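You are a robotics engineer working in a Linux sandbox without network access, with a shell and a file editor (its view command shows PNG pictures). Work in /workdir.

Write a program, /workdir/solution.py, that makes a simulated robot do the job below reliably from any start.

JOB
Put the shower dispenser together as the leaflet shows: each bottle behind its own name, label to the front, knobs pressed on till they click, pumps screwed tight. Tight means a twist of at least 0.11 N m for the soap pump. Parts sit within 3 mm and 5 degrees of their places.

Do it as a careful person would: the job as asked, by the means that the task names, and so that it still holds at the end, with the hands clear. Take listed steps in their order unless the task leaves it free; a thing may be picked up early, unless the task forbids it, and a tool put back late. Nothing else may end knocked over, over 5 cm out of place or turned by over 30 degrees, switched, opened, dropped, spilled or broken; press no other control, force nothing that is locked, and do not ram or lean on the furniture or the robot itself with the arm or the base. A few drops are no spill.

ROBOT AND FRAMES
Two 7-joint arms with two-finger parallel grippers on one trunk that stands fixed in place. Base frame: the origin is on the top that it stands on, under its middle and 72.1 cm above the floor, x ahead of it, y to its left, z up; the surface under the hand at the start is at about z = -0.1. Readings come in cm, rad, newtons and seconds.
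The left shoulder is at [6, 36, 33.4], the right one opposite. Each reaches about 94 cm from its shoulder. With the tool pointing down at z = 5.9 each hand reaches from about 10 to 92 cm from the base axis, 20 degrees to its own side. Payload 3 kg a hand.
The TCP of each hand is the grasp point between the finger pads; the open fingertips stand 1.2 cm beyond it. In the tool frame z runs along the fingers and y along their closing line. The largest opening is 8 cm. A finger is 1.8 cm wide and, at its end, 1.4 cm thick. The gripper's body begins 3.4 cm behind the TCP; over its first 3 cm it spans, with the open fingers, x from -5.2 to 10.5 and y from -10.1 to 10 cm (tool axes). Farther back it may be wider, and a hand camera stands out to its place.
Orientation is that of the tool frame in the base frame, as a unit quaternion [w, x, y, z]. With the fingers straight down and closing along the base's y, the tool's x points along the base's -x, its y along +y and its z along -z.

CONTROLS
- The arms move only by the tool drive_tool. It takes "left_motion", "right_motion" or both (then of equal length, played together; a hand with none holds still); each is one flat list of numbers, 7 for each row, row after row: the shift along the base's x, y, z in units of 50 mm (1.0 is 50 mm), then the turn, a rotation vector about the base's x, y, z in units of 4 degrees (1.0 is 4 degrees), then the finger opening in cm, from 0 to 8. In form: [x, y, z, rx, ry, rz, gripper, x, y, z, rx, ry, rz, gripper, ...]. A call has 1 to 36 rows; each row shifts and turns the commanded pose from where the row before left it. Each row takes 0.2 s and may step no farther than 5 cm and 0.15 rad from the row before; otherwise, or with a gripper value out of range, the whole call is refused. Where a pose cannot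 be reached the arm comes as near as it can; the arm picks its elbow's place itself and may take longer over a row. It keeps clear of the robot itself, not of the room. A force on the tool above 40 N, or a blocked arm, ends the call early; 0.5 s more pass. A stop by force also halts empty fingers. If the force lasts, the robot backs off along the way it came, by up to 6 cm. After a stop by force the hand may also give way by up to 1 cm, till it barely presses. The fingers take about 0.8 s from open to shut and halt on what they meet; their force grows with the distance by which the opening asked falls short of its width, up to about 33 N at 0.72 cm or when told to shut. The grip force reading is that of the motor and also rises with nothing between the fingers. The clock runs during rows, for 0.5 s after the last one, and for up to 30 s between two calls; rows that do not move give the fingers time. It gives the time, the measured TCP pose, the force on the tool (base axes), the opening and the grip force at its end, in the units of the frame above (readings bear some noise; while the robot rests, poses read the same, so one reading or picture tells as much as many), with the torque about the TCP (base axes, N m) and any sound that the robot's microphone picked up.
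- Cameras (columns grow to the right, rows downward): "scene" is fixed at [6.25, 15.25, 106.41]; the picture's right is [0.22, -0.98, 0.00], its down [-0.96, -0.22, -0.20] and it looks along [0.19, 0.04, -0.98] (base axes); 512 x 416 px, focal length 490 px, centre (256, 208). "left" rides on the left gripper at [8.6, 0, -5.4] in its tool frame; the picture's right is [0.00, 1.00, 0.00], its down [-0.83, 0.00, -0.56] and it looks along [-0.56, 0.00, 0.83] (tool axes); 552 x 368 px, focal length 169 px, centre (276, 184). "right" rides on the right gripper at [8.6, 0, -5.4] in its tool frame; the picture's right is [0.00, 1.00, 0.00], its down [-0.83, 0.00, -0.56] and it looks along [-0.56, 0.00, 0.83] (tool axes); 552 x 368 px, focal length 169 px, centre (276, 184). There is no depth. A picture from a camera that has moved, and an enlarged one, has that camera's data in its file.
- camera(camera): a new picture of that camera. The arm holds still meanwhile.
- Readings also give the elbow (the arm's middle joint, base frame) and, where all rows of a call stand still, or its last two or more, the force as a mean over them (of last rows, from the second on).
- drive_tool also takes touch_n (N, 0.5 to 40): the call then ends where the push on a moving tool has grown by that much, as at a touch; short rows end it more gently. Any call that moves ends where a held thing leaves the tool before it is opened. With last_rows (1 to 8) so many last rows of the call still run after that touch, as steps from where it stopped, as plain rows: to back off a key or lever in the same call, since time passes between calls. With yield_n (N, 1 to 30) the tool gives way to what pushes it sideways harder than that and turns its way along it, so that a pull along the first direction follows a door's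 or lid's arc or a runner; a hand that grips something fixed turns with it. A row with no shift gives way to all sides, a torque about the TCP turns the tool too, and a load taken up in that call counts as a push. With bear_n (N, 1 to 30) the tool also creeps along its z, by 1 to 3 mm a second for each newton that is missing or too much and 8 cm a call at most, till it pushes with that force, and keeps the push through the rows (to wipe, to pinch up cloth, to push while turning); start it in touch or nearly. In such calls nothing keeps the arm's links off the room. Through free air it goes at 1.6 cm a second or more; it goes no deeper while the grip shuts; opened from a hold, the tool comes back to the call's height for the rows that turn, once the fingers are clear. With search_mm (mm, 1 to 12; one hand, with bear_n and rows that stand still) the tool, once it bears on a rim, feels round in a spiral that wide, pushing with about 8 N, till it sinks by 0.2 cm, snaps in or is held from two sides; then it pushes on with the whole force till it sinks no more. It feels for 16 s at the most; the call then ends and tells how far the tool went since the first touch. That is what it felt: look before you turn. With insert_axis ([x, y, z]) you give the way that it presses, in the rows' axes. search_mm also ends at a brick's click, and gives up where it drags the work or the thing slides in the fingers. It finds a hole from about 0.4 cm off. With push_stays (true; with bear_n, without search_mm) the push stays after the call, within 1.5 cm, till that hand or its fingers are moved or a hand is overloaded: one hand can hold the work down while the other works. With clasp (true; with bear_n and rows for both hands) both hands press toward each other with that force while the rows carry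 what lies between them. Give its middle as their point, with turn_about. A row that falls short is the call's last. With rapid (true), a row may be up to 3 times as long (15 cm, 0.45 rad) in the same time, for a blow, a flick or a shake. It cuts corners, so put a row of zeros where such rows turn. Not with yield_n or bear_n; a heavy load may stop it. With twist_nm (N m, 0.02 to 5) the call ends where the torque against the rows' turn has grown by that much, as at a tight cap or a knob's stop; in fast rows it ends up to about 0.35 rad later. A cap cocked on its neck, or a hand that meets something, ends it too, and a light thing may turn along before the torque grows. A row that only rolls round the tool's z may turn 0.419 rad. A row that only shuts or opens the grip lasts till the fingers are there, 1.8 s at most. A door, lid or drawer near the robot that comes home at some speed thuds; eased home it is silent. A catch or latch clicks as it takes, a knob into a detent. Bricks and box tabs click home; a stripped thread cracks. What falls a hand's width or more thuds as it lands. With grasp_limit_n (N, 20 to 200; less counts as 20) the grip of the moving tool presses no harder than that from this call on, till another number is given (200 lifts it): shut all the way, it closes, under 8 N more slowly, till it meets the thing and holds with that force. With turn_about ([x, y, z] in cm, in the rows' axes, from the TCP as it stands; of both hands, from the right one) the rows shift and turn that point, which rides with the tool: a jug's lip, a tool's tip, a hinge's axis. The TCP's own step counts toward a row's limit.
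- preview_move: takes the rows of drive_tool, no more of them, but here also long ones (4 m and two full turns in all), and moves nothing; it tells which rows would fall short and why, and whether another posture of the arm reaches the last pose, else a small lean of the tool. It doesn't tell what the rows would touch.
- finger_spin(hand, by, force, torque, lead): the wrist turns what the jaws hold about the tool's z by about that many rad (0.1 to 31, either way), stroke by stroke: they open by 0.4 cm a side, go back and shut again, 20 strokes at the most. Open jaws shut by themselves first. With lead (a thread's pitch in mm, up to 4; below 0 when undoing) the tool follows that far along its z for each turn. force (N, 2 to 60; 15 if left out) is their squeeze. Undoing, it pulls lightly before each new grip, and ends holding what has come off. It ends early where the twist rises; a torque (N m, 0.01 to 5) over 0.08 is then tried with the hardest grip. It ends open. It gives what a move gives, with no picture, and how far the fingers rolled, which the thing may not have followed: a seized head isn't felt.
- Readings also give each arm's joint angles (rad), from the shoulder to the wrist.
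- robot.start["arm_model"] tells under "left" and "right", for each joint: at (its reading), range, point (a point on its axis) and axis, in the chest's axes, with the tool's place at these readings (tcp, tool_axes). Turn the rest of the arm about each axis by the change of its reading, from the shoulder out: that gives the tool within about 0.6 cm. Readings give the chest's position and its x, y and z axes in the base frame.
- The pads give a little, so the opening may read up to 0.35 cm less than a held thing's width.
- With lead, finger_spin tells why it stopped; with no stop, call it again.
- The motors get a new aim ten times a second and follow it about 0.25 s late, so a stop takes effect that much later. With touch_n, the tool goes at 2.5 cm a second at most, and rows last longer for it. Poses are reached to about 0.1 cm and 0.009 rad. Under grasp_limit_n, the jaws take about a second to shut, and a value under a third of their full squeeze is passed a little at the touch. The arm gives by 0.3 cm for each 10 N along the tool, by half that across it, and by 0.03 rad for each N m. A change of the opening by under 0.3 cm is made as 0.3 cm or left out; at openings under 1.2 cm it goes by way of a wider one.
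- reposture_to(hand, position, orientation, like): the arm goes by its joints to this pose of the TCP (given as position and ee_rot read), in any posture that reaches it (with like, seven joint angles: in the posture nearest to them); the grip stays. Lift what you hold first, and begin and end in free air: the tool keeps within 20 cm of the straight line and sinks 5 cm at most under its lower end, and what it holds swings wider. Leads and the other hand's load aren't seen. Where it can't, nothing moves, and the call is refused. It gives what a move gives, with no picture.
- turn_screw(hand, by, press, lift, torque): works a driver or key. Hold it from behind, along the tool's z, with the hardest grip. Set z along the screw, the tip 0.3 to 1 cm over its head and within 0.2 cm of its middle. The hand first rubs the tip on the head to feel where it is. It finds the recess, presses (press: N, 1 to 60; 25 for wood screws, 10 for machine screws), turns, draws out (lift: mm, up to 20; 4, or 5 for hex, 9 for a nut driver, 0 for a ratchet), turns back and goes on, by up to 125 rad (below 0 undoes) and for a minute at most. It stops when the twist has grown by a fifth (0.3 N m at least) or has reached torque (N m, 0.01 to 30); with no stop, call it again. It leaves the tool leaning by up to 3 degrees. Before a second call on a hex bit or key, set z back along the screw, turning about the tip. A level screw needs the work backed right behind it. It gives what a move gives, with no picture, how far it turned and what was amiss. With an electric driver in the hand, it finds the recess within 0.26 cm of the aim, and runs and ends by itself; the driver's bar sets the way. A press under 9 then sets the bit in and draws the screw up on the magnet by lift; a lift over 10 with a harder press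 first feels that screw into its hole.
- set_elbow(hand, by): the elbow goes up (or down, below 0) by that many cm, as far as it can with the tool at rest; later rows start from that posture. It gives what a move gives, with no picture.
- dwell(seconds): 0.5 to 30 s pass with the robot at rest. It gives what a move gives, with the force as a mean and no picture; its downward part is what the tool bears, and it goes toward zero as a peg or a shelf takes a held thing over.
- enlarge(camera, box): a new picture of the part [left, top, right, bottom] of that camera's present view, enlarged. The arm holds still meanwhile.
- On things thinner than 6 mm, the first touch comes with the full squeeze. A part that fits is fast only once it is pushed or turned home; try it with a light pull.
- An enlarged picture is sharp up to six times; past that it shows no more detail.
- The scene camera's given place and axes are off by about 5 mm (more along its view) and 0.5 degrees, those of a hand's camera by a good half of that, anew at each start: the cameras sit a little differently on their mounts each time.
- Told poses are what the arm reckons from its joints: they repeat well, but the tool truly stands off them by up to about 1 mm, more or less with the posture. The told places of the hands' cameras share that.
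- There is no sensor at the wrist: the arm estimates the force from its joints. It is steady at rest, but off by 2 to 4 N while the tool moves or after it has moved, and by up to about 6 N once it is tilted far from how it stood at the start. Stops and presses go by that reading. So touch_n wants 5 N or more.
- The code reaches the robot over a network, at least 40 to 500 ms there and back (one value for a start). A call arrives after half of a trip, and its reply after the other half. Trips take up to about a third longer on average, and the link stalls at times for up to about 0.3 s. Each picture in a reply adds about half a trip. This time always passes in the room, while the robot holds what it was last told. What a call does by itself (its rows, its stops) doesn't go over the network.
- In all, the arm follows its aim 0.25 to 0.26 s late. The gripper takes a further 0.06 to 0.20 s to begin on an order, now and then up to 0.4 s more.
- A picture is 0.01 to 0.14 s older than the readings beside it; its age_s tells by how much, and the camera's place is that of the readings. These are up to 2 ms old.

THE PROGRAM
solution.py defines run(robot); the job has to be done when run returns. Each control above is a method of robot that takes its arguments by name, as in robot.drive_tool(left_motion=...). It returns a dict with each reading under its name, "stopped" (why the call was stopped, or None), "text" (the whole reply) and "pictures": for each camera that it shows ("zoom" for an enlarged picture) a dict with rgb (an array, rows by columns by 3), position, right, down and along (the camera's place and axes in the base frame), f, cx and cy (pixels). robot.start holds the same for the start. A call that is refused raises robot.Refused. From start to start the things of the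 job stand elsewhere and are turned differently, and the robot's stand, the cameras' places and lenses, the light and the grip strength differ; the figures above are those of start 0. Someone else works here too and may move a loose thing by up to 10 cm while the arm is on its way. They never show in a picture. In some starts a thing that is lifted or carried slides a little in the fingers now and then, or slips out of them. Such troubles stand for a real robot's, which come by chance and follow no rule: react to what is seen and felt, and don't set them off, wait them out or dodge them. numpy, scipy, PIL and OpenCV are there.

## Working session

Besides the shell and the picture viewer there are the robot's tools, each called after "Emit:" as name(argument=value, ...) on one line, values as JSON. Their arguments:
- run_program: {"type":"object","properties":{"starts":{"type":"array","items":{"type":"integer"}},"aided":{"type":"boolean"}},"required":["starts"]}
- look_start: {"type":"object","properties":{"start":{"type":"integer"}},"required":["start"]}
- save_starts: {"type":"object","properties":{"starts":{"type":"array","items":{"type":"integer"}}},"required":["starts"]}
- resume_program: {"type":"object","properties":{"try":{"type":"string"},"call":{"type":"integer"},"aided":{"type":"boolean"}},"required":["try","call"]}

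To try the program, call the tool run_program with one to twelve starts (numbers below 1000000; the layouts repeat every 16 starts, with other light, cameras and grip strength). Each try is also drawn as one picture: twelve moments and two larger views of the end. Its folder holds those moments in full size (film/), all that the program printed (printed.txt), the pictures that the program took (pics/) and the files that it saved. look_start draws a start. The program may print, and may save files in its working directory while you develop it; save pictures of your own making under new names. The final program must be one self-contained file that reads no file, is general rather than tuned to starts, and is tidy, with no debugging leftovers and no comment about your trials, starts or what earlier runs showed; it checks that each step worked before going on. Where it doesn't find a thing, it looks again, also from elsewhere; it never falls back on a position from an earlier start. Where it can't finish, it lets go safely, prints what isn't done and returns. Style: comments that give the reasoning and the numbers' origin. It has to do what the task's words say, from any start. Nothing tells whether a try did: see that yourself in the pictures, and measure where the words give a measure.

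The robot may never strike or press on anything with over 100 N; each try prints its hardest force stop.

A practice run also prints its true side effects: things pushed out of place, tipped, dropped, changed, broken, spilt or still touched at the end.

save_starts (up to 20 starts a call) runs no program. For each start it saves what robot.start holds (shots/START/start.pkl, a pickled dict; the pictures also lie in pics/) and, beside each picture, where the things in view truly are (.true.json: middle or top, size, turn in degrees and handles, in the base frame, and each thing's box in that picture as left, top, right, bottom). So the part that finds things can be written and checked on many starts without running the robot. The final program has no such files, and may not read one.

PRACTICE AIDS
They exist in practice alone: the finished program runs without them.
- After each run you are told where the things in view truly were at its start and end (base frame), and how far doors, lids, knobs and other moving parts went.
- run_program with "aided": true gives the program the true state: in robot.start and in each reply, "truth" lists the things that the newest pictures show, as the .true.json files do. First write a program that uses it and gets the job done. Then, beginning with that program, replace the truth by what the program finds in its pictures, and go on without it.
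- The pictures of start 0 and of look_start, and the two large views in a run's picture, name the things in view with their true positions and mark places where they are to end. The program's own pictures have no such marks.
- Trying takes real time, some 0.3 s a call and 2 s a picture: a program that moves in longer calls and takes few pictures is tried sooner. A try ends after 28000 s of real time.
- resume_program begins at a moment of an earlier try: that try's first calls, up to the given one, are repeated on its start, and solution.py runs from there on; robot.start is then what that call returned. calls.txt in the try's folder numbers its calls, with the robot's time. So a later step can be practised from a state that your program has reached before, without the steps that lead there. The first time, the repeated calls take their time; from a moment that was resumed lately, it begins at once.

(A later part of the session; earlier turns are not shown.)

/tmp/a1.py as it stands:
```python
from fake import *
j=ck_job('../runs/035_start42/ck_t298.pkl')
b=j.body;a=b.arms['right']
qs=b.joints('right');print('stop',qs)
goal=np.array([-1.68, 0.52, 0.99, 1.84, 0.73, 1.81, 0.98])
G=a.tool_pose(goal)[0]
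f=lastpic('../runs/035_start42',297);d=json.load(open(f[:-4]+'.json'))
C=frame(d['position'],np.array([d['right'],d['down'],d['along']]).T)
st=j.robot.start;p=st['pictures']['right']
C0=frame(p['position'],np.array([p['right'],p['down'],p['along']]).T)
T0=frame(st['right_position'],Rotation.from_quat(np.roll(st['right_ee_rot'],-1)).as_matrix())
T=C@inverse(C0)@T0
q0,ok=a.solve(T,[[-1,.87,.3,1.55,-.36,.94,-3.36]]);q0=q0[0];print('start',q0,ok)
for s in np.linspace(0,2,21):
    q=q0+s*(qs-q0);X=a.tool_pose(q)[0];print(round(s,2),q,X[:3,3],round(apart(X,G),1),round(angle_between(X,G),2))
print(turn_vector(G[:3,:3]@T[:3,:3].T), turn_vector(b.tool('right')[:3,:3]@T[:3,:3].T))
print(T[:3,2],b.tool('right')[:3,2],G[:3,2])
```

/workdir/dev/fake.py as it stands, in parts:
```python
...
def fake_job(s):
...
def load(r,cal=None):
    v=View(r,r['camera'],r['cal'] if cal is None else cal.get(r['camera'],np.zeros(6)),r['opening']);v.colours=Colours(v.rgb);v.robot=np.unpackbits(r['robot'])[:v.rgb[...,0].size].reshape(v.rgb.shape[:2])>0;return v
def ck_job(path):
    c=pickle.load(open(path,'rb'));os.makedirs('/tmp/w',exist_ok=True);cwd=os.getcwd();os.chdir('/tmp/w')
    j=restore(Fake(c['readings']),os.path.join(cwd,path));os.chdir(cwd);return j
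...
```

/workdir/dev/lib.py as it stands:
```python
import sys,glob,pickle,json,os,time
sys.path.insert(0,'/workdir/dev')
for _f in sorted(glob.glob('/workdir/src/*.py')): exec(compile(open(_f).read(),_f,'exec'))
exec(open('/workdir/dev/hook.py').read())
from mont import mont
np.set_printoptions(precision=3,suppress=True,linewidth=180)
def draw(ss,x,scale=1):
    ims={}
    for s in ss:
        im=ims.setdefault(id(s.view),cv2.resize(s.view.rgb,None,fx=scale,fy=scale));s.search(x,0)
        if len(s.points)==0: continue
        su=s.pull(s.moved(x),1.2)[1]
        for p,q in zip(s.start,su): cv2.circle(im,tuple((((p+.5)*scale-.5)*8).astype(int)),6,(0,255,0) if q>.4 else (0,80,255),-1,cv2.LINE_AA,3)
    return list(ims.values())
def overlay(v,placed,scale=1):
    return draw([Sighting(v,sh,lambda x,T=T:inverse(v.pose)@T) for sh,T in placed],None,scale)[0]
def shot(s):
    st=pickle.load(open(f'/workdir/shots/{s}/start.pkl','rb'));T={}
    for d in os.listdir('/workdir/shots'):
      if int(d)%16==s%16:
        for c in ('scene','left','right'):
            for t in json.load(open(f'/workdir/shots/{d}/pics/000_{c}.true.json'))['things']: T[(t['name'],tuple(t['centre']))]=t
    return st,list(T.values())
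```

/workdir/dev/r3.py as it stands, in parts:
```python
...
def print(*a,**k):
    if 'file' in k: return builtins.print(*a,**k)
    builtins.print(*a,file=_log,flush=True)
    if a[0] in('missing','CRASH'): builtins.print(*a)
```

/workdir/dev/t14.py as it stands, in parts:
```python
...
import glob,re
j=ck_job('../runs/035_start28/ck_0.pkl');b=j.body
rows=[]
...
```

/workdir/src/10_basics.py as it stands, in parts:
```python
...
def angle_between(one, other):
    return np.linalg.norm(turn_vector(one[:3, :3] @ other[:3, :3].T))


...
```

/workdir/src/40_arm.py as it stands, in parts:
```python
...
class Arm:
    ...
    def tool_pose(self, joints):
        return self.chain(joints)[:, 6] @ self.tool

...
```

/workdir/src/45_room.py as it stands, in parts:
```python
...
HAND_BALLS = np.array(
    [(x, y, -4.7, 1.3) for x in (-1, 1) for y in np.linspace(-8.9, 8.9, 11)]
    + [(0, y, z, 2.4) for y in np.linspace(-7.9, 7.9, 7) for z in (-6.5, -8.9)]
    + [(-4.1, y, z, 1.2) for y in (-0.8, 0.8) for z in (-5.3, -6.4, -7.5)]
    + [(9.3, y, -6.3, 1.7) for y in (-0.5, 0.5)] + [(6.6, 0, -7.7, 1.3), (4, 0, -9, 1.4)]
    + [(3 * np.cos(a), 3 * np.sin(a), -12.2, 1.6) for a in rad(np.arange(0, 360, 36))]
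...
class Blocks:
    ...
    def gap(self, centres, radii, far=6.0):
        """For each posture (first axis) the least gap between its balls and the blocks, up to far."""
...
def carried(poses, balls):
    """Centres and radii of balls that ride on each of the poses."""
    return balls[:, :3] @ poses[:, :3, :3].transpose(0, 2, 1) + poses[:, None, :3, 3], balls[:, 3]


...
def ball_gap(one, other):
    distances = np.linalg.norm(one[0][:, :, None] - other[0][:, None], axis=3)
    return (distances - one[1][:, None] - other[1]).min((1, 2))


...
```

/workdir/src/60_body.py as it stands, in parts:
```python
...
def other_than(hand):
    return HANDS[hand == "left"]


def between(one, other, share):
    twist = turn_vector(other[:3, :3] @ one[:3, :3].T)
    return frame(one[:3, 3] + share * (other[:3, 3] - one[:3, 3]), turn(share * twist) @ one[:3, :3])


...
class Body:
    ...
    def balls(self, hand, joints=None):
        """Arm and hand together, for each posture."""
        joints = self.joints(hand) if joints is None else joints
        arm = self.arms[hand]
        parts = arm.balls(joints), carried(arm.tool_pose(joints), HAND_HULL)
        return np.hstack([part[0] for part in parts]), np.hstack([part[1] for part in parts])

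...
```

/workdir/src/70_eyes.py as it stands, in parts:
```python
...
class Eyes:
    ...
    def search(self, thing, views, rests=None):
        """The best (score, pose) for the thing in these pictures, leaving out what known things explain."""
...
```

View /tmp/a.png

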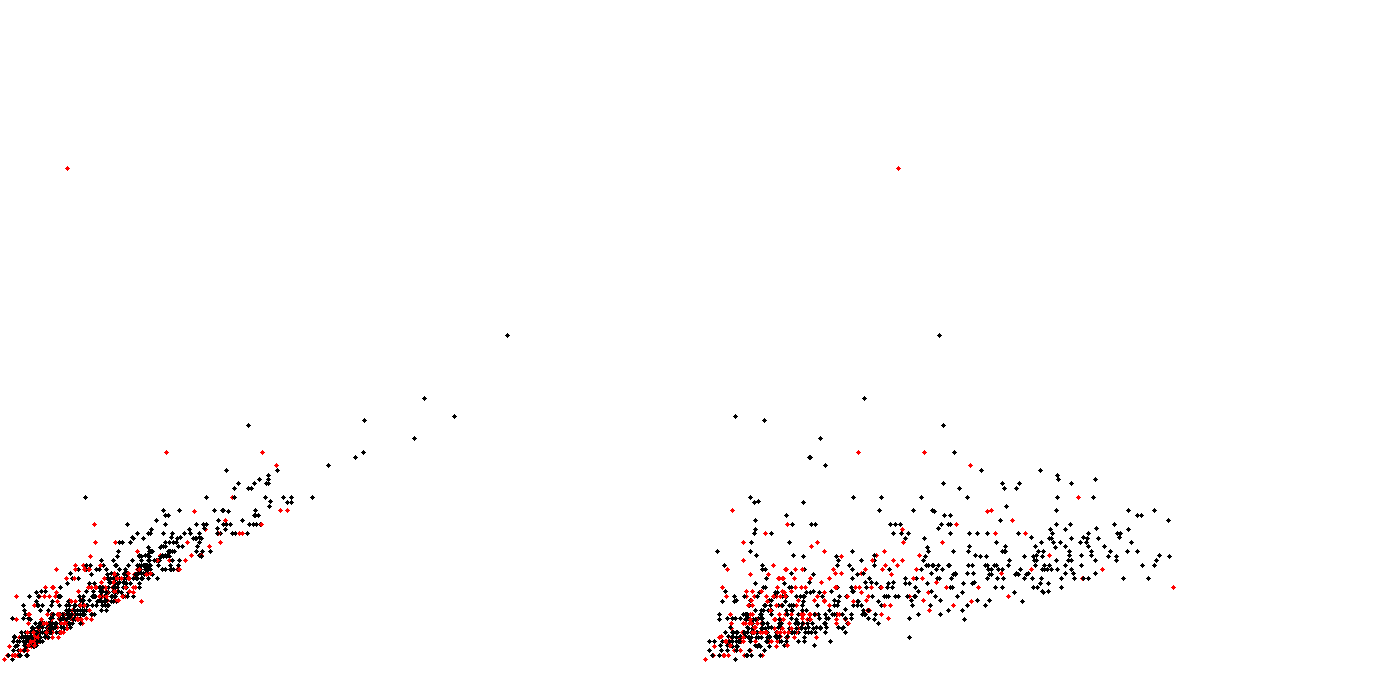

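```bash
cd /workdir/dev && cat > /tmp/a3.py <<'EOF'
from fake import *
rows=pickle.load(open('/tmp/rep.pkl','rb'))
rows.sort(key=lambda r:-(r[5]-1.5*np.abs(r[4]-r[3]).max()))
for r in rows[:6]: print(r[0],r[1],r[2],r[3],r[4],round(r[5],1),r[6])
EOF
PYTHONPATH=$PYTHONPATH:. python /tmp/a3.py; cd ..; grep -h REFUSED runs/03[1-8]*/trace.txt | cut -c1-420 | head -20; grep -c REFUSED runs/03[1-8]*/trace.txt | grep -v ":0"
```

```text
033_start25 204 left [ 1.54 -0.77 -0.03  2.97  0.26  1.38  0.68] [ 0.7  -0.39  0.    2.46 -0.    1.07  0.  ] 15.7 False
033_start25 114 right [ 0.89 -0.27  0.05  2.32  0.33  1.62  0.57] [ 0.9  -0.88 -0.24  2.1   0.12  2.06  0.51] 11.8 True
035_start41 232 left [ 0.7  -0.09  0.    2.15  0.    1.08 -0.  ] [-0.02 -0.87  0.46  2.35  0.35  1.61 -0.4 ] 4.5 False
035_start42 300 right [ 0.08  0.41 -0.66  1.99 -0.94  1.38 -0.79] [-1.43  0.64  0.77  1.73  0.38  1.89  0.64] 5.5 True
035_start39 388 right [-0.59 -0.1  -0.01  2.16 -0.27  1.16  0.3 ] [ 1.34  0.19 -1.92  2.11 -2.53 -0.48  1.98] 6.1 False
032_start4 300 right [-1.44  0.27  1.84  2.35  2.76 -0.48 -3.13] [-0.72  0.3   0.98  2.01  2.68 -0.48 -3.55] 3.9 True
    357 reposture_to [-1.906, -0.012, 0.846, 2.737, -1.546, -0.473, 1.534] REFUSED it found no way there; nothing moved {'hand': 'right', 'position': [45.54, -30.28, 18.13], 'like': [0.14, -0.17, 0.0, 2.72, -0.0, 0.6, 1.65]}
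    300 reposture_to [1.241, 0.456, -2.094, 2.639, -2.452, -0.48, -0.963] REFUSED it found no way there; nothing moved {'hand': 'right', 'position': [44.19, -62.38, 31.25], 'like': [0.5, -0.57, -1.0, 2.45, -0.76, 1.0, -2.45]}
    300 reposture_to [1.241, 0.456, -2.094, 2.639, -2.452, -0.48, -0.963] REFUSED it found no way there; nothing moved {'hand': 'right', 'position': [46.79, -63.55, 19.62], 'like': [0.87, -0.06, -1.55, 2.55, -1.6, 0.26, -1.71]}
    57 reposture_to [-1.648, -0.503, 0.773, 2.761, -2.506, -0.525, -0.154] REFUSED it found no way there; nothing moved {'hand': 'right', 'position': [26.74, -69.24, 22.77], 'like': [-1.65, -0.45, 0.77, 2.76, 0.0, 0.65, 1.52]}
    57 reposture_to [-1.648, -0.503, 0.773, 2.761, -2.506, -0.525, -0.154] REFUSED it found no way there; nothing moved {'hand': 'right', 'position': [36.8, -68.71, 26.74], 'like': [-1.65, -0.48, 0.77, 2.76, -1.25, 0.06, 0.68]}
    58 reposture_to [-1.618, -0.473, 0.749, 2.754, -1.915, -0.213, 0.298] REFUSED it found no way there; nothing moved {'hand': 'right', 'position': [36.8, -68.71, 26.74], 'like': [-1.65, -0.48, 0.77, 2.76, -1.25, 0.06, 0.68]}
    69 reposture_to [-0.215, -0.49, -0.026, 2.848, 2.525, -0.265, -1.655] REFUSED it found no way there; nothing moved {'hand': 'right', 'position': [46.98, -11.4, 24.8], 'like': [0.22, -0.19, 0.33, 2.59, 0.1, 0.49, -0.2]}
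    69 reposture_to [-0.215, -0.49, -0.026, 2.848, 2.525, -0.265, -1.655] REFUSED it found no way there; nothing moved {'hand': 'right', 'position': [52.27, -35.58, 29.51], 'like': [0.0, -0.34, 0.15, 2.72, 1.31, 0.11, -0.93]}
    70 reposture_to [-1.665, -0.059, 0.892, 2.543, 2.026, -0.389, -1.883] REFUSED it found no way there; nothing moved {'hand': 'right', 'position': [33.86, -51.8, 25.66], 'like': [-0.28, -0.67, -0.15, 2.91, -0.45, 0.89, -0.89]}
    70 reposture_to [-1.665, -0.059, 0.892, 2.543, 2.026, -0.389, -1.883] REFUSED it found no way there; nothing moved {'hand': 'right', 'position': [42.1, -65.56, 29.57], 'like': [-0.97, -0.36, 0.37, 2.73, 0.79, 0.25, -1.39]}
    421 reposture_to [-2.009, -0.11, 0.766, 2.761, -2.281, -0.456, 0.595] REFUSED it found no way there; nothing moved {'hand': 'right', 'position': [46.03, -53.81, 21.22], 'like': [-0.28, -0.17, -0.12, 2.63, -0.2, 0.61, -0.13]}
    421 reposture_to [-2.009, -0.11, 0.766, 2.761, -2.281, -0.456, 0.595] REFUSED it found no way there; nothing moved {'hand': 'right', 'position': [41.48, -65.21, 21.32], 'like': [-1.15, -0.14, 0.32, 2.69, -1.24, 0.07, 0.23]}
    465 reposture_to [-0.396, -0.569, -0.445, 2.92, 2.168, -0.197, -3.339] REFUSED it found no way there; nothing moved {'hand': 'right', 'position': [34.65, -36.68, 21.3], 'like': [-0.22, -0.57, 0.19, 2.92, 0.19, 0.94, -2.97]}
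    465 reposture_to [-0.396, -0.569, -0.445, 2.92, 2.168, -0.197, -3.339] REFUSED it found no way there; nothing moved {'hand': 'right', 'position': [41.77, -51.93, 27.54], 'like': [-0.31, -0.57, -0.13, 2.92, 1.18, 0.37, -3.16]}
    111 reposture_to [-0.34, 0.346, 1.597, 2.114, -0.091, 1.581, -2.751] REFUSED it found no way there; nothing moved {'hand': 'right', 'position': [-3.06, -19.09, 57.54], 'like': [0.47, -1.17, 0.33, 2.14, 0.59, 2.47, -2.55]}
    111 reposture_to [-0.34, 0.346, 1.597, 2.114, -0.091, 1.581, -2.751] REFUSED it found no way there; nothing moved {'hand': 'right', 'position': [16.76, -5.27, 39.46], 'like': [0.06, -0.41, 0.96, 2.13, 0.25, 2.03, -2.65]}
    291 reposture_to [1.566, 0.347, -0.56, 2.068, 0.22, 0.799, 1.927] REFUSED it found no way there; nothing moved {'hand': 'left', 'position': [29.9, 2.24, 29.17], 'like': [0.29, -0.52, 0.42, 2.94, 2.06, 1.09, -2.06]}
    311 reposture_to [-1.693, -0.393, -0.049, 2.459, -0.023, 1.073, 0.019] REFUSED it found no way there; nothing moved {'hand': 'right', 'position': [13.63, -39.11, 43.55], 'like': [-0.42, -1.63, 0.05, 2.75, -0.01, 2.0, 0.46]}
    312 reposture_to [-1.042, -1.007, -0.009, 2.601, -0.024, 1.536, 0.251] REFUSED it found no way there; nothing moved {'hand': 'right', 'position': [13.63, -39.11, 43.55], 'like': [-0.42, -1.63, 0.05, 2.75, -0.01, 2.0, 0.46]}
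    313 reposture_to [-0.719, -1.318, 0.012, 2.674, -0.024, 1.766, 0.365] REFUSED it found no way there; nothing moved {'hand': 'right', 'position': [13.63, -39.11, 43.55], 'like': [-0.42, -1.63, 0.05, 2.75, -0.01, 2.0, 0.46]}
runs/031_start10/trace.txt:1
runs/031_start11/trace.txt:2
runs/031_start4/trace.txt:3
runs/031_start6/trace.txt:2
runs/031_start7/trace.txt:6
runs/031_start9/trace.txt:2
runs/032_start0/trace.txt:1
runs/032_start13/trace.txt:3
runs/032_start4/trace.txt:4
runs/032_start8/trace.txt:1
runs/033_start20/trace.txt:1
runs/033_start22/trace.txt:3
runs/033_start25/trace.txt:8
runs/033_start26/trace.txt:3
runs/034_start20/trace.txt:3
runs/034_start25/trace.txt:12
runs/035_start23/trace.txt:4
runs/035_start29/trace.txt:3
runs/035_start31/trace.txt:1
runs/035_start36/trace.txt:5
runs/035_start37/trace.txt:4
runs/035_start39/trace.txt:7
runs/035_start41/trace.txt:17
runs/037_start23/trace.txt:2
runs/037_start28/trace.txt:2
```

```bash
cd /workdir/dev && cat > /tmp/a4.py <<'EOF'
from fake import *
import re,ast
for f in sorted(glob.glob('../runs/03[3-8]*/trace.txt')):
    ls=open(f).read().split('\n')
    if not any('REFUSED' in l for l in ls): continue
    try: j=ck_job(f.replace('trace.txt','ck_0.pkl'))
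    except Exception as e: continue
    b=j.body;load=False;other={}
    for l in ls:
        if 'REFUSED' in l:
            q0=np.array(ast.literal_eval(l[l.index('['):l.index(']')+1]));d=ast.literal_eval(l[l.index('{'):]);h=d['hand'];a=b.arms[h];q=np.array(d['like'])
            Q=np.linspace(q0,q,30);T=a.tool_pose(Q);up=T[:,2,:3]
            ang=np.degrees(np.arccos(np.clip(up@up[0],-1,1)));path=np.degrees(np.linalg.norm(np.diff(up,axis=0),axis=1).sum())
            dev=max(angle_between(T[k],between(T[0],T[-1],k/29)) for k in range(30))
            body=carried(T,HAND_BALLS);c,r=b.balls(h,Q)
            o=other.get(other_than(h));og=ball_gap((c,r),b.balls(other_than(h),o)) if o is not None else np.array([99])
            print(f.split('/')[2][:3]+f.split('/')[2][9:],l.split()[0],h[0],'L' if load else '-','tilt end %.0f max %.0f path %.0f dev %.0f'%(ang[-1],ang.max(),path,np.degrees(dev)),'fix body %.1f arm %.1f other %.1f'%(b.fixed_blocks.gap(*body,20.).min(),b.fixed_blocks.gap(c[:,7:25],r[7:25],20.).min(),og.min()),q)
        else:
            m=re.search(r' w ([\d.-]+) ([\d.-]+)',l)
            if m: load=float(m.group(2))>8
            if ' reposture_to ' in l:
                d=ast.literal_eval(l[l.index('{'):l.index('}')+1]);other[d['hand']]=np.array(d['like'])
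EOF
PYTHONPATH=$PYTHONPATH:. python /tmp/a4.py | cut -c1-170
```

```text
03320 55 r L tilt end 23 max 23 path 25 dev 2 fix body 7.1 arm 7.5 other 25.3 [ 0.5  -0.28  0.14  2.79  1.74  0.01 -1.61]
03322 244 r L tilt end 75 max 75 path 100 dev 24 fix body 7.3 arm 5.1 other 10.5 [-0.47  0.2   1.93  2.56 -1.    1.56 -0.53]
03322 246 r L tilt end 10 max 21 path 38 dev 14 fix body 13.4 arm 5.1 other 10.7 [ 0.11 -0.35  0.01  2.45 -0.63  2.09 -0.53]
03322 246 r L tilt end 20 max 20 path 22 dev 3 fix body 13.4 arm 5.1 other 10.7 [-0.16 -0.06  0.95  2.5  -0.82  1.83 -0.52]
03325 111 r L tilt end 4 max 4 path 5 dev 1 fix body 8.5 arm 10.1 other -5.9 [ 0.82 -0.33 -0.03  2.4   0.34  1.59  0.58]
03325 112 r L tilt end 3 max 3 path 3 dev 0 fix body 17.3 arm 11.2 other -5.9 [ 0.82 -0.33 -0.03  2.4   0.34  1.59  0.58]
03325 113 r L tilt end 1 max 1 path 1 dev 0 fix body 20.0 arm 11.2 other -5.9 [ 0.82 -0.33 -0.03  2.4   0.34  1.59  0.58]
03325 113 r L tilt end 1 max 1 path 1 dev 0 fix body 20.0 arm 11.4 other -5.1 [ 0.85 -0.3   0.01  2.36  0.34  1.6   0.58]
03325 200 l - tilt end 45 max 45 path 45 dev 5 fix body 3.0 arm 8.5 other -3.4 [ 1.67 -0.84 -0.08  2.99  0.26  1.32  0.69]
03325 201 l - tilt end 23 max 23 path 23 dev 1 fix body 3.0 arm 8.5 other -3.4 [ 1.67 -0.84 -0.08  2.99  0.26  1.32  0.69]
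03325 202 l - tilt end 11 max 11 path 11 dev 0 fix body 3.0 arm 8.5 other -3.4 [ 1.67 -0.84 -0.08  2.99  0.26  1.32  0.69]
03325 203 l - tilt end 6 max 6 path 6 dev 0 fix body 3.0 arm 8.5 other -3.4 [ 1.67 -0.84 -0.08  2.99  0.26  1.32  0.69]
03326 58 r L tilt end 35 max 35 path 49 dev 4 fix body 10.1 arm 8.1 other 45.5 [ 0.2  -0.28 -0.58  2.75 -1.17  0.39  1.33]
03326 302 r L tilt end 20 max 20 path 53 dev 27 fix body 14.3 arm 12.0 other 29.0 [ 0.68 -0.2  -0.03  2.65  0.17  0.76 -2.15]
03326 302 r L tilt end 16 max 17 path 19 dev 7 fix body 14.3 arm 12.0 other 34.0 [ 0.69 -0.2   0.02  2.65  1.35  0.13 -2.47]
03420 54 r L tilt end 21 max 21 path 24 dev 2 fix body 7.0 arm 7.3 other 23.5 [ 0.57 -0.28  0.12  2.81  1.65 -0.   -1.49]
03420 252 r - tilt end 31 max 31 path 51 dev 18 fix body 7.9 arm 8.6 other 38.4 [-0.13 -0.21  0.    2.67 -0.01  0.66 -2.75]
03420 252 r - tilt end 10 max 10 path 15 dev 4 fix body 7.9 arm 8.6 other 39.1 [-0.13 -0.25  0.14  2.79  1.1   0.04 -2.35]
03425 185 l - tilt end 12 max 12 path 18 dev 3 fix body 6.0 arm 4.8 other 12.6 [ 1.2  -0.36  0.39  2.62 -0.02  0.69 -2.22]
03425 186 l - tilt end 10 max 10 path 10 dev 1 fix body 6.0 arm 4.8 other 12.6 [ 1.2  -0.36  0.39  2.62 -0.02  0.69 -2.22]
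03425 187 l - tilt end 5 max 5 path 5 dev 0 fix body 6.0 arm 4.8 other 12.6 [ 1.2  -0.36  0.39  2.62 -0.02  0.69 -2.22]
03425 188 l - tilt end 3 max 3 path 3 dev 0 fix body 6.0 arm 4.8 other 12.6 [ 1.2  -0.36  0.39  2.62 -0.02  0.69 -2.22]
03425 188 l - tilt end 12 max 12 path 16 dev 2 fix body 3.3 arm 4.7 other 11.7 [ 0.94 -0.23  0.63  2.43  0.17  0.9  -0.19]
03425 189 l - tilt end 6 max 6 path 7 dev 1 fix body 3.3 arm 4.7 other 12.0 [ 0.94 -0.23  0.63  2.43  0.17  0.9  -0.19]
03425 189 l - tilt end 3 max 3 path 3 dev 0 fix body 3.3 arm 5.6 other 12.0 [ 0.96 -0.28  0.58  2.47  0.13  0.88 -0.64]
03425 189 l - tilt end 2 max 2 path 2 dev 0 fix body 3.6 arm 5.9 other 12.0 [ 0.98 -0.3   0.55  2.49  0.11  0.87 -0.86]
03425 287 l L tilt end 0 max 4 path 7 dev 4 fix body 6.0 arm 4.5 other 12.5 [ 1.75 -0.13  0.    1.84 -0.    1.43  0.  ]
03425 288 l - tilt end 3 max 3 path 4 dev 1 fix body 6.0 arm 4.5 other 12.5 [ 1.75 -0.13  0.    1.84 -0.    1.43  0.  ]
03425 289 l - tilt end 2 max 2 path 2 dev 0 fix body 6.0 arm 4.5 other 12.5 [ 1.75 -0.13  0.    1.84 -0.    1.43  0.  ]
03425 290 l - tilt end 1 max 1 path 1 dev 0 fix body 6.0 arm 4.5 other 12.5 [ 1.75 -0.13  0.    1.84 -0.    1.43  0.  ]
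03523 60 r L tilt end 49 max 49 path 70 dev 32 fix body 20.0 arm 11.8 other 49.2 [-1.92 -0.23  0.74  2.55  0.13  0.99 -0.65]
03523 60 r L tilt end 10 max 11 path 19 dev 9 fix body 20.0 arm 11.8 other 49.2 [-1.92 -0.23  0.74  2.55  1.27  0.32 -1.32]
03523 106 r L tilt end 2 max 10 path 22 dev 11 fix body 20.0 arm 9.4 other 23.2 [ 1.78 -0.23 -1.09  2.08 -0.25  1.36 -0.58]
03523 122 r L tilt end 8 max 8 path 17 dev 8 fix body 20.0 arm 10.9 other 14.4 [ 2.11 -0.1  -1.12  1.85 -0.04  1.5  -0.5 ]
03529 58 r - tilt end 12 max 26 path 66 dev 32 fix body 7.9 arm 10.1 other 38.1 [ 0.09 -0.19 -0.24  2.54 -0.14  0.71 -0.3 ]
03529 58 r - tilt end 26 max 26 path 28 dev 8 fix body 7.9 arm 10.1 other 38.1 [-0.68 -0.27  0.1   2.66 -1.31  0.08  0.15]
03529 59 r L tilt end 6 max 6 path 7 dev 2 fix body 19.0 arm 10.3 other 38.9 [-0.68 -0.27  0.1   2.66 -1.31  0.08  0.15]
03531 333 r L tilt end 1 max 7 path 14 dev 7 fix body 20.0 arm 11.1 other 26.3 [-0.25 -0.09  0.86  2.16  0.15  1.31 -2.87]
03536 56 r L tilt end 33 max 43 path 98 dev 27 fix body 6.8 arm 4.2 other 24.5 [ 0.46 -0.44  0.15  2.81 -0.12  0.58  1.22]
03536 56 r L tilt end 39 max 39 path 49 dev 7 fix body 6.8 arm 4.2 other 37.5 [-0.36 -0.49  0.31  2.87 -1.19  0.05  0.62]
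03536 57 r L tilt end 23 max 23 path 25 dev 2 fix body 15.3 arm 4.3 other 37.8 [-0.36 -0.49  0.31  2.87 -1.19  0.05  0.62]
03536 255 r L tilt end 19 max 22 path 62 dev 30 fix body 8.7 arm 6.3 other 33.6 [-0.3   0.02  0.32  2.51  0.08  0.6   0.3 ]
03536 255 r L tilt end 21 max 22 path 24 dev 9 fix body 8.7 arm 6.3 other 37.1 [-0.88 -0.26  0.63  2.7  -1.02  0.06  1.11]
03537 239 l L tilt end 1 max 1 path 1 dev 0 fix body 14.5 arm 10.5 other -4.0 [ 1.16  0.45 -0.    1.44 -0.    1.24 -1.17]
03537 239 l L tilt end 0 max 0 path 0 dev 0 fix body 14.5 arm 11.3 other -1.1 [ 1.15  0.32  0.04  1.63 -0.    1.18 -1.17]
03537 240 l L tilt end 0 max 0 path 0 dev 0 fix body 15.1 arm 11.3 other -1.1 [ 1.15  0.32  0.04  1.63 -0.    1.18 -1.17]
03537 241 l L tilt end 1 max 1 path 1 dev 0 fix body 15.4 arm 11.3 other -1.1 [ 1.15  0.32  0.04  1.63 -0.    1.18 -1.17]
03539 56 r - tilt end 34 max 34 path 37 dev 8 fix body 7.4 arm 10.0 other 25.0 [ 0.05 -0.11  0.69  2.65 -1.5  -0.2   0.66]
03539 58 r L tilt end 28 max 28 path 51 dev 10 fix body 17.4 arm 10.5 other 8.6 [ 0.94  0.47 -0.09  1.7  -0.13  0.98  1.6 ]
03539 58 r L tilt end 20 max 20 path 25 dev 3 fix body 17.4 arm 11.8 other 19.9 [ 0.51  0.18  0.28  2.17 -0.83  0.4   1.14]
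03539 405 r L tilt end 19 max 19 path 54 dev 21 fix body 19.4 arm 9.2 other 42.8 [ 0.67 -0.79 -0.7   2.61 -0.53  1.21 -0.4 ]
03539 405 r L tilt end 15 max 15 path 22 dev 6 fix body 19.4 arm 11.1 other 42.8 [ 0.67 -0.22 -1.26  2.59 -1.35  0.37  0.71]
03539 451 r L tilt end 6 max 32 path 59 dev 30 fix body 13.5 arm 11.6 other 41.6 [-0.44 -0.27 -0.1   2.37  0.27  0.75 -1.64]
03539 451 r L tilt end 31 max 31 path 31 dev 7 fix body 13.5 arm 11.7 other 43.0 [-0.16 -0.26 -0.25  2.55  1.35  0.12 -2.28]
03541 106 r L tilt end 12 max 16 path 40 dev 16 fix body 13.2 arm 9.2 other 2.1 [ 0.91 -0.62  0.26  2.05  0.43  1.94 -2.16]
03541 106 r L tilt end 16 max 16 path 19 dev 4 fix body 13.7 arm 10.7 other 4.4 [ 0.3  -0.2   0.94  2.07  0.23  1.76 -2.33]
03541 108 r L tilt end 19 max 19 path 21 dev 5 fix body 13.1 arm 9.0 other 2.1 [ 0.91 -0.62  0.26  2.05  0.43  1.94 -2.16]
03541 108 r L tilt end 7 max 7 path 8 dev 1 fix body 14.3 arm 9.3 other 2.1 [ 0.59 -0.41  0.61  2.06  0.33  1.86 -2.25]
03541 109 r L tilt end 4 max 4 path 4 dev 0 fix body 14.3 arm 9.3 other 2.0 [ 0.59 -0.41  0.61  2.06  0.33  1.86 -2.25]
03541 181 l - tilt end 0 max 2 path 4 dev 2 fix body 5.4 arm 4.7 other 12.6 [ 0.94 -0.23  0.63  2.42  0.17  0.91 -0.18]
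03541 182 l - tilt end 2 max 2 path 2 dev 0 fix body 5.4 arm 4.7 other 12.6 [ 0.94 -0.23  0.63  2.42  0.17  0.91 -0.18]
03541 183 l - tilt end 2 max 2 path 2 dev 0 fix body 5.4 arm 4.7 other 12.6 [ 0.94 -0.23  0.63  2.42  0.17  0.91 -0.18]
03541 184 l - tilt end 1 max 1 path 1 dev 0 fix body 5.4 arm 4.7 other 12.6 [ 0.94 -0.23  0.63  2.42  0.17  0.91 -0.18]
03541 188 l - tilt end 1 max 1 path 1 dev 0 fix body 6.2 arm 5.0 other 11.9 [ 0.98 -0.4   0.57  2.47  0.28  1.03 -2.82]
03541 188 l - tilt end 0 max 0 path 0 dev 0 fix body 6.7 arm 5.8 other 13.2 [ 1.   -0.42  0.53  2.47  0.26  1.05 -2.65]
03541 188 l - tilt end 0 max 0 path 0 dev 0 fix body 7.0 arm 6.2 other 13.5 [ 1.01 -0.43  0.51  2.47  0.26  1.05 -2.56]
03541 189 l - tilt end 0 max 0 path 0 dev 0 fix body 7.0 arm 6.2 other 13.7 [ 1.01 -0.43  0.51  2.47  0.26  1.05 -2.56]
03541 190 l - tilt end 7 max 7 path 8 dev 1 fix body 6.8 arm 6.4 other 10.2 [ 1.29 -0.41  0.28  2.33  0.03  1.28 -1.56]
03541 190 l - tilt end 3 max 3 path 3 dev 0 fix body 6.9 arm 6.5 other 10.4 [ 1.16 -0.42  0.38  2.4   0.14  1.17 -2.03]
03541 191 l - tilt end 1 max 1 path 1 dev 0 fix body 6.9 arm 6.5 other 10.4 [ 1.16 -0.42  0.38  2.4   0.14  1.17 -2.03]
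03541 191 l - tilt end 1 max 1 path 1 dev 0 fix body 7.0 arm 6.5 other 10.7 [ 1.12 -0.43  0.41  2.42  0.16  1.14 -2.15]
03723 61 r L tilt end 17 max 17 path 25 dev 10 fix body 13.3 arm 3.0 other 37.0 [ 0.6  -0.66 -0.09  2.56 -0.56  1.33  0.64]
03723 64 r L tilt end 34 max 34 path 39 dev 7 fix body 20.0 arm 10.3 other 21.5 [ 2.53  0.5  -1.79  2.52  0.38  1.12  1.79]
03728 67 r - tilt end 95 max 95 path 147 dev 34 fix body 11.8 arm 10.7 other 40.7 [ 0.36 -0.2  -0.15  1.89  0.4  -0.05 -0.34]
03728 68 r L tilt end 76 max 76 path 78 dev 8 fix body 20.0 arm 11.6 other 43.6 [ 0.36 -0.2  -0.15  1.89  0.4  -0.05 -0.34]
```

```bash
cd /workdir/dev && cat >> /tmp/a1.py <<'EOF'
print()
for s in np.linspace(0,1,11):
    q=q0+s*(goal-q0);X=a.tool_pose(q)[0];print(round(s,2),X[:3,3],X[:3,3]-(T[:3,3]+s*(G[:3,3]-T[:3,3])),X[:3,2])
EOF
PYTHONPATH=$PYTHONPATH:. python /tmp/a1.py | tail -11
cat > /tmp/a5.py <<'EOF'
from fake import *
import re,ast
j=fake_job(2);b=j.body
def m(h,q0,q):
    a=b.arms[h];Q=np.linspace(q0,q,30);T=a.tool_pose(Q);p=T[:,:3,3];c,r=a.balls(Q);body=carried(T,HAND_BALLS)
    g=ball_gap((c[:,15:21],r[15:21]),body);g2=ball_gap((c[:,:14],r[:14]),body)
    return 'line %.1f sink %.1f fore %.1f %.1f %.1f upper %.1f lim %.2f'%(np.linalg.norm(p-np.linspace(p[0],p[-1],30),axis=1).max(),min(p[0,2],p[-1,2])-p[:,2].min(),g[0],g.min(),g[-1],g2.min(),np.minimum(q-a.low,a.high-q).min())
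for f in sorted(glob.glob('../runs/03[5-8]*/trace.txt')):
    for l in open(f):
        if 'REFUSED' in l:
            q0=np.array(ast.literal_eval(l[l.index('['):l.index(']')+1]));d=ast.literal_eval(l[l.index('{'):]);h=d['hand'];q=np.array(d['like'])
            if h=='right': print(f.split('/')[2][9:],l.split()[0],m(h,q0,q),q0.round(1),q.round(1))
EOF
PYTHONPATH=$PYTHONPATH:. python /tmp/a5.py
```

```text
0.0 [ 54.126 -81.771  20.927] [-0.001  0.    -0.   ] [-0.157  0.066 -0.985]
0.1 [ 53.325 -79.217  20.714] [-0.475  0.241 -1.883] [-0.137  0.207 -0.969]
0.2 [ 52.74  -76.555  20.973] [-0.734  0.59  -3.293] [-0.109  0.342 -0.933]
0.3 [ 52.335 -73.858  21.704] [-0.813  0.974 -4.231] [-0.076  0.469 -0.88 ]
0.4 [ 52.066 -71.193  22.896] [-0.755  1.325 -4.709] [-0.041  0.585 -0.81 ]
0.5 [ 51.891 -68.622  24.523] [-0.605  1.583 -4.752] [-0.006  0.688 -0.726]
0.6 [ 51.761 -66.196  26.548] [-0.409  1.696 -4.396] [ 0.028  0.777 -0.628]
0.7 [ 51.632 -63.957  28.926] [-0.211  1.621 -3.688] [ 0.058  0.851 -0.521]
0.8 [ 51.462 -61.938  31.604] [-0.055  1.327 -2.68 ] [ 0.083  0.91  -0.407]
0.9 [ 51.217 -60.16   34.524] [ 0.026  0.792 -1.43 ] [ 0.101  0.952 -0.288]
1.0 [ 50.864 -58.639  37.623] [-0.  0. -0.] [ 0.111  0.98  -0.167]
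23 60 line 13.8 sink 0.0 fore 3.6 1.8 2.6 upper 19.5 lim 0.49 [-1.9 -0.2  0.7  2.5  2.4 -0.4 -2. ] [-1.9 -0.2  0.7  2.6  0.1  1.  -0.6]
23 60 line 4.4 sink 0.0 fore 3.6 1.9 1.9 upper 19.5 lim 0.49 [-1.9 -0.2  0.7  2.5  2.4 -0.4 -2. ] [-1.9 -0.2  0.7  2.6  1.3  0.3 -1.3]
23 106 line 6.1 sink 1.5 fore 1.9 1.9 2.7 upper 23.2 lim 0.96 [ 2.3  0.6 -1.8  2.4  0.5  1.2 -1.1] [ 1.8 -0.2 -1.1  2.1 -0.2  1.4 -0.6]
23 122 line 7.4 sink 0.4 fore 2.2 1.8 3.0 upper 20.9 lim 0.75 [ 2.   0.4 -2.1  2.3  0.3  1.3 -1.5] [ 2.1 -0.1 -1.1  1.8 -0.   1.5 -0.5]
29 58 line 14.8 sink 0.0 fore 3.7 3.6 3.6 upper 5.4 lim 0.50 [-1.4 -0.4  0.5  2.8 -2.5 -0.5  0.6] [ 0.1 -0.2 -0.2  2.5 -0.1  0.7 -0.3]
29 58 line 3.4 sink 0.0 fore 3.7 3.6 3.6 upper 5.4 lim 0.38 [-1.4 -0.4  0.5  2.8 -2.5 -0.5  0.6] [-0.7 -0.3  0.1  2.7 -1.3  0.1  0.2]
29 59 line 1.0 sink 0.0 fore 3.6 3.6 3.6 upper 16.0 lim 0.38 [-1.  -0.3  0.3  2.7 -1.9 -0.2  0.4] [-0.7 -0.3  0.1  2.7 -1.3  0.1  0.2]
31 333 line 5.7 sink 3.0 fore 3.6 3.6 3.6 upper 22.3 lim 0.78 [-2.   0.4  2.   2.4 -0.1  1.1 -2.2] [-0.2 -0.1  0.9  2.2  0.2  1.3 -2.9]
36 56 line 14.1 sink 0.0 fore 3.7 1.5 1.5 upper 5.7 lim 0.23 [-1.2 -0.5  0.5  2.9 -2.3 -0.5  0. ] [ 0.5 -0.4  0.2  2.8 -0.1  0.6  1.2]
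36 56 line 3.3 sink 0.0 fore 3.7 3.6 3.7 upper 5.7 lim 0.17 [-1.2 -0.5  0.5  2.9 -2.3 -0.5  0. ] [-0.4 -0.5  0.3  2.9 -1.2  0.   0.6]
36 57 line 0.9 sink 0.0 fore 3.6 3.6 3.7 upper 11.4 lim 0.17 [-0.8 -0.5  0.4  2.9 -1.7 -0.2  0.3] [-0.4 -0.5  0.3  2.9 -1.2  0.   0.6]
36 255 line 14.0 sink 0.0 fore 1.0 0.8 3.6 upper 7.8 lim 0.53 [-1.5 -0.5  0.9  2.9 -2.1 -0.5  1.9] [-0.3  0.   0.3  2.5  0.1  0.6  0.3]
36 255 line 3.5 sink 0.0 fore 1.0 0.8 1.9 upper 7.8 lim 0.34 [-1.5 -0.5  0.9  2.9 -2.1 -0.5  1.9] [-0.9 -0.3  0.6  2.7 -1.   0.1  1.1]
39 56 line 6.8 sink 0.2 fore 2.7 2.7 3.7 upper 4.4 lim 0.38 [-1.  -0.5  0.7  2.8 -2.6 -0.5  0.9] [ 0.  -0.1  0.7  2.6 -1.5 -0.2  0.7]
39 58 line 10.0 sink 0.0 fore 3.7 0.8 0.8 upper 21.5 lim 0.48 [ 0.1 -0.1  0.7  2.6 -1.5 -0.2  0.7] [ 0.9  0.5 -0.1  1.7 -0.1  1.   1.6]
39 58 line 3.0 sink 0.0 fore 3.7 1.8 1.8 upper 21.5 lim 0.87 [ 0.1 -0.1  0.7  2.6 -1.5 -0.2  0.7] [ 0.5  0.2  0.3  2.2 -0.8  0.4  1.1]
39 405 line 14.9 sink 1.1 fore 0.9 0.8 3.3 upper 15.3 lim 0.43 [ 0.7  0.4 -1.8  2.6 -2.2 -0.5  1.8] [ 0.7 -0.8 -0.7  2.6 -0.5  1.2 -0.4]
39 405 line 3.8 sink 1.1 fore 0.9 0.8 3.6 upper 15.3 lim 0.45 [ 0.7  0.4 -1.8  2.6 -2.2 -0.5  1.8] [ 0.7 -0.2 -1.3  2.6 -1.4  0.4  0.7]
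39 451 line 12.2 sink 0.0 fore 3.6 2.5 2.5 upper 10.3 lim 0.67 [ 0.1 -0.3 -0.4  2.7  2.4 -0.5 -2.9] [-0.4 -0.3 -0.1  2.4  0.3  0.8 -1.6]
39 451 line 3.6 sink 0.0 fore 3.6 3.6 3.6 upper 10.3 lim 0.49 [ 0.1 -0.3 -0.4  2.7  2.4 -0.5 -2.9] [-0.2 -0.3 -0.2  2.6  1.4  0.1 -2.3]
41 106 line 7.5 sink 0.6 fore 3.7 3.6 3.6 upper 24.0 lim 0.99 [-0.3  0.2  1.6  2.1  0.   1.6 -2.5] [ 0.9 -0.6  0.3  2.   0.4  1.9 -2.2]
41 106 line 2.5 sink 0.6 fore 3.7 3.6 3.6 upper 24.4 lim 0.97 [-0.3  0.2  1.6  2.1  0.   1.6 -2.5] [ 0.3 -0.2  0.9  2.1  0.2  1.8 -2.3]
41 108 line 1.7 sink 0.0 fore 3.6 3.6 3.6 upper 24.0 lim 0.99 [ 0.3 -0.2  1.   2.1  0.2  1.8 -2.3] [ 0.9 -0.6  0.3  2.   0.4  1.9 -2.2]
41 108 line 0.4 sink 0.0 fore 3.6 3.6 3.6 upper 24.3 lim 0.98 [ 0.3 -0.2  1.   2.1  0.2  1.8 -2.3] [ 0.6 -0.4  0.6  2.1  0.3  1.9 -2.2]
41 109 line 0.1 sink 0.0 fore 3.6 3.6 3.6 upper 24.8 lim 0.98 [ 0.4 -0.3  0.8  2.1  0.3  1.8 -2.3] [ 0.6 -0.4  0.6  2.1  0.3  1.9 -2.2]
23 61 line 10.6 sink 0.0 fore 3.6 3.6 3.7 upper 12.5 lim 0.48 [-0.2 -0.4 -0.2  2.9 -1.7 -0.5 -0.1] [ 0.6 -0.7 -0.1  2.6 -0.6  1.3  0.6]
23 64 line 5.1 sink 0.5 fore 1.1 0.8 0.9 upper 17.8 lim 0.29 [ 1.7 -0.  -1.1  2.1  0.3  1.1  1.4] [ 2.5  0.5 -1.8  2.5  0.4  1.1  1.8]
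28 67 line 14.4 sink 0.0 fore 3.6 3.6 3.6 upper 9.0 lim 0.53 [-0.8 -0.4  0.5  2.8 -2.5 -0.5 -0.2] [ 0.4 -0.2 -0.2  1.9  0.4 -0.  -0.3]
28 68 line 4.3 sink 0.0 fore 3.6 3.6 3.6 upper 32.8 lim 0.53 [-0.3 -0.3  0.2  2.3 -1.1 -0.3 -0.2] [ 0.4 -0.2 -0.2  1.9  0.4 -0.  -0.3]
```

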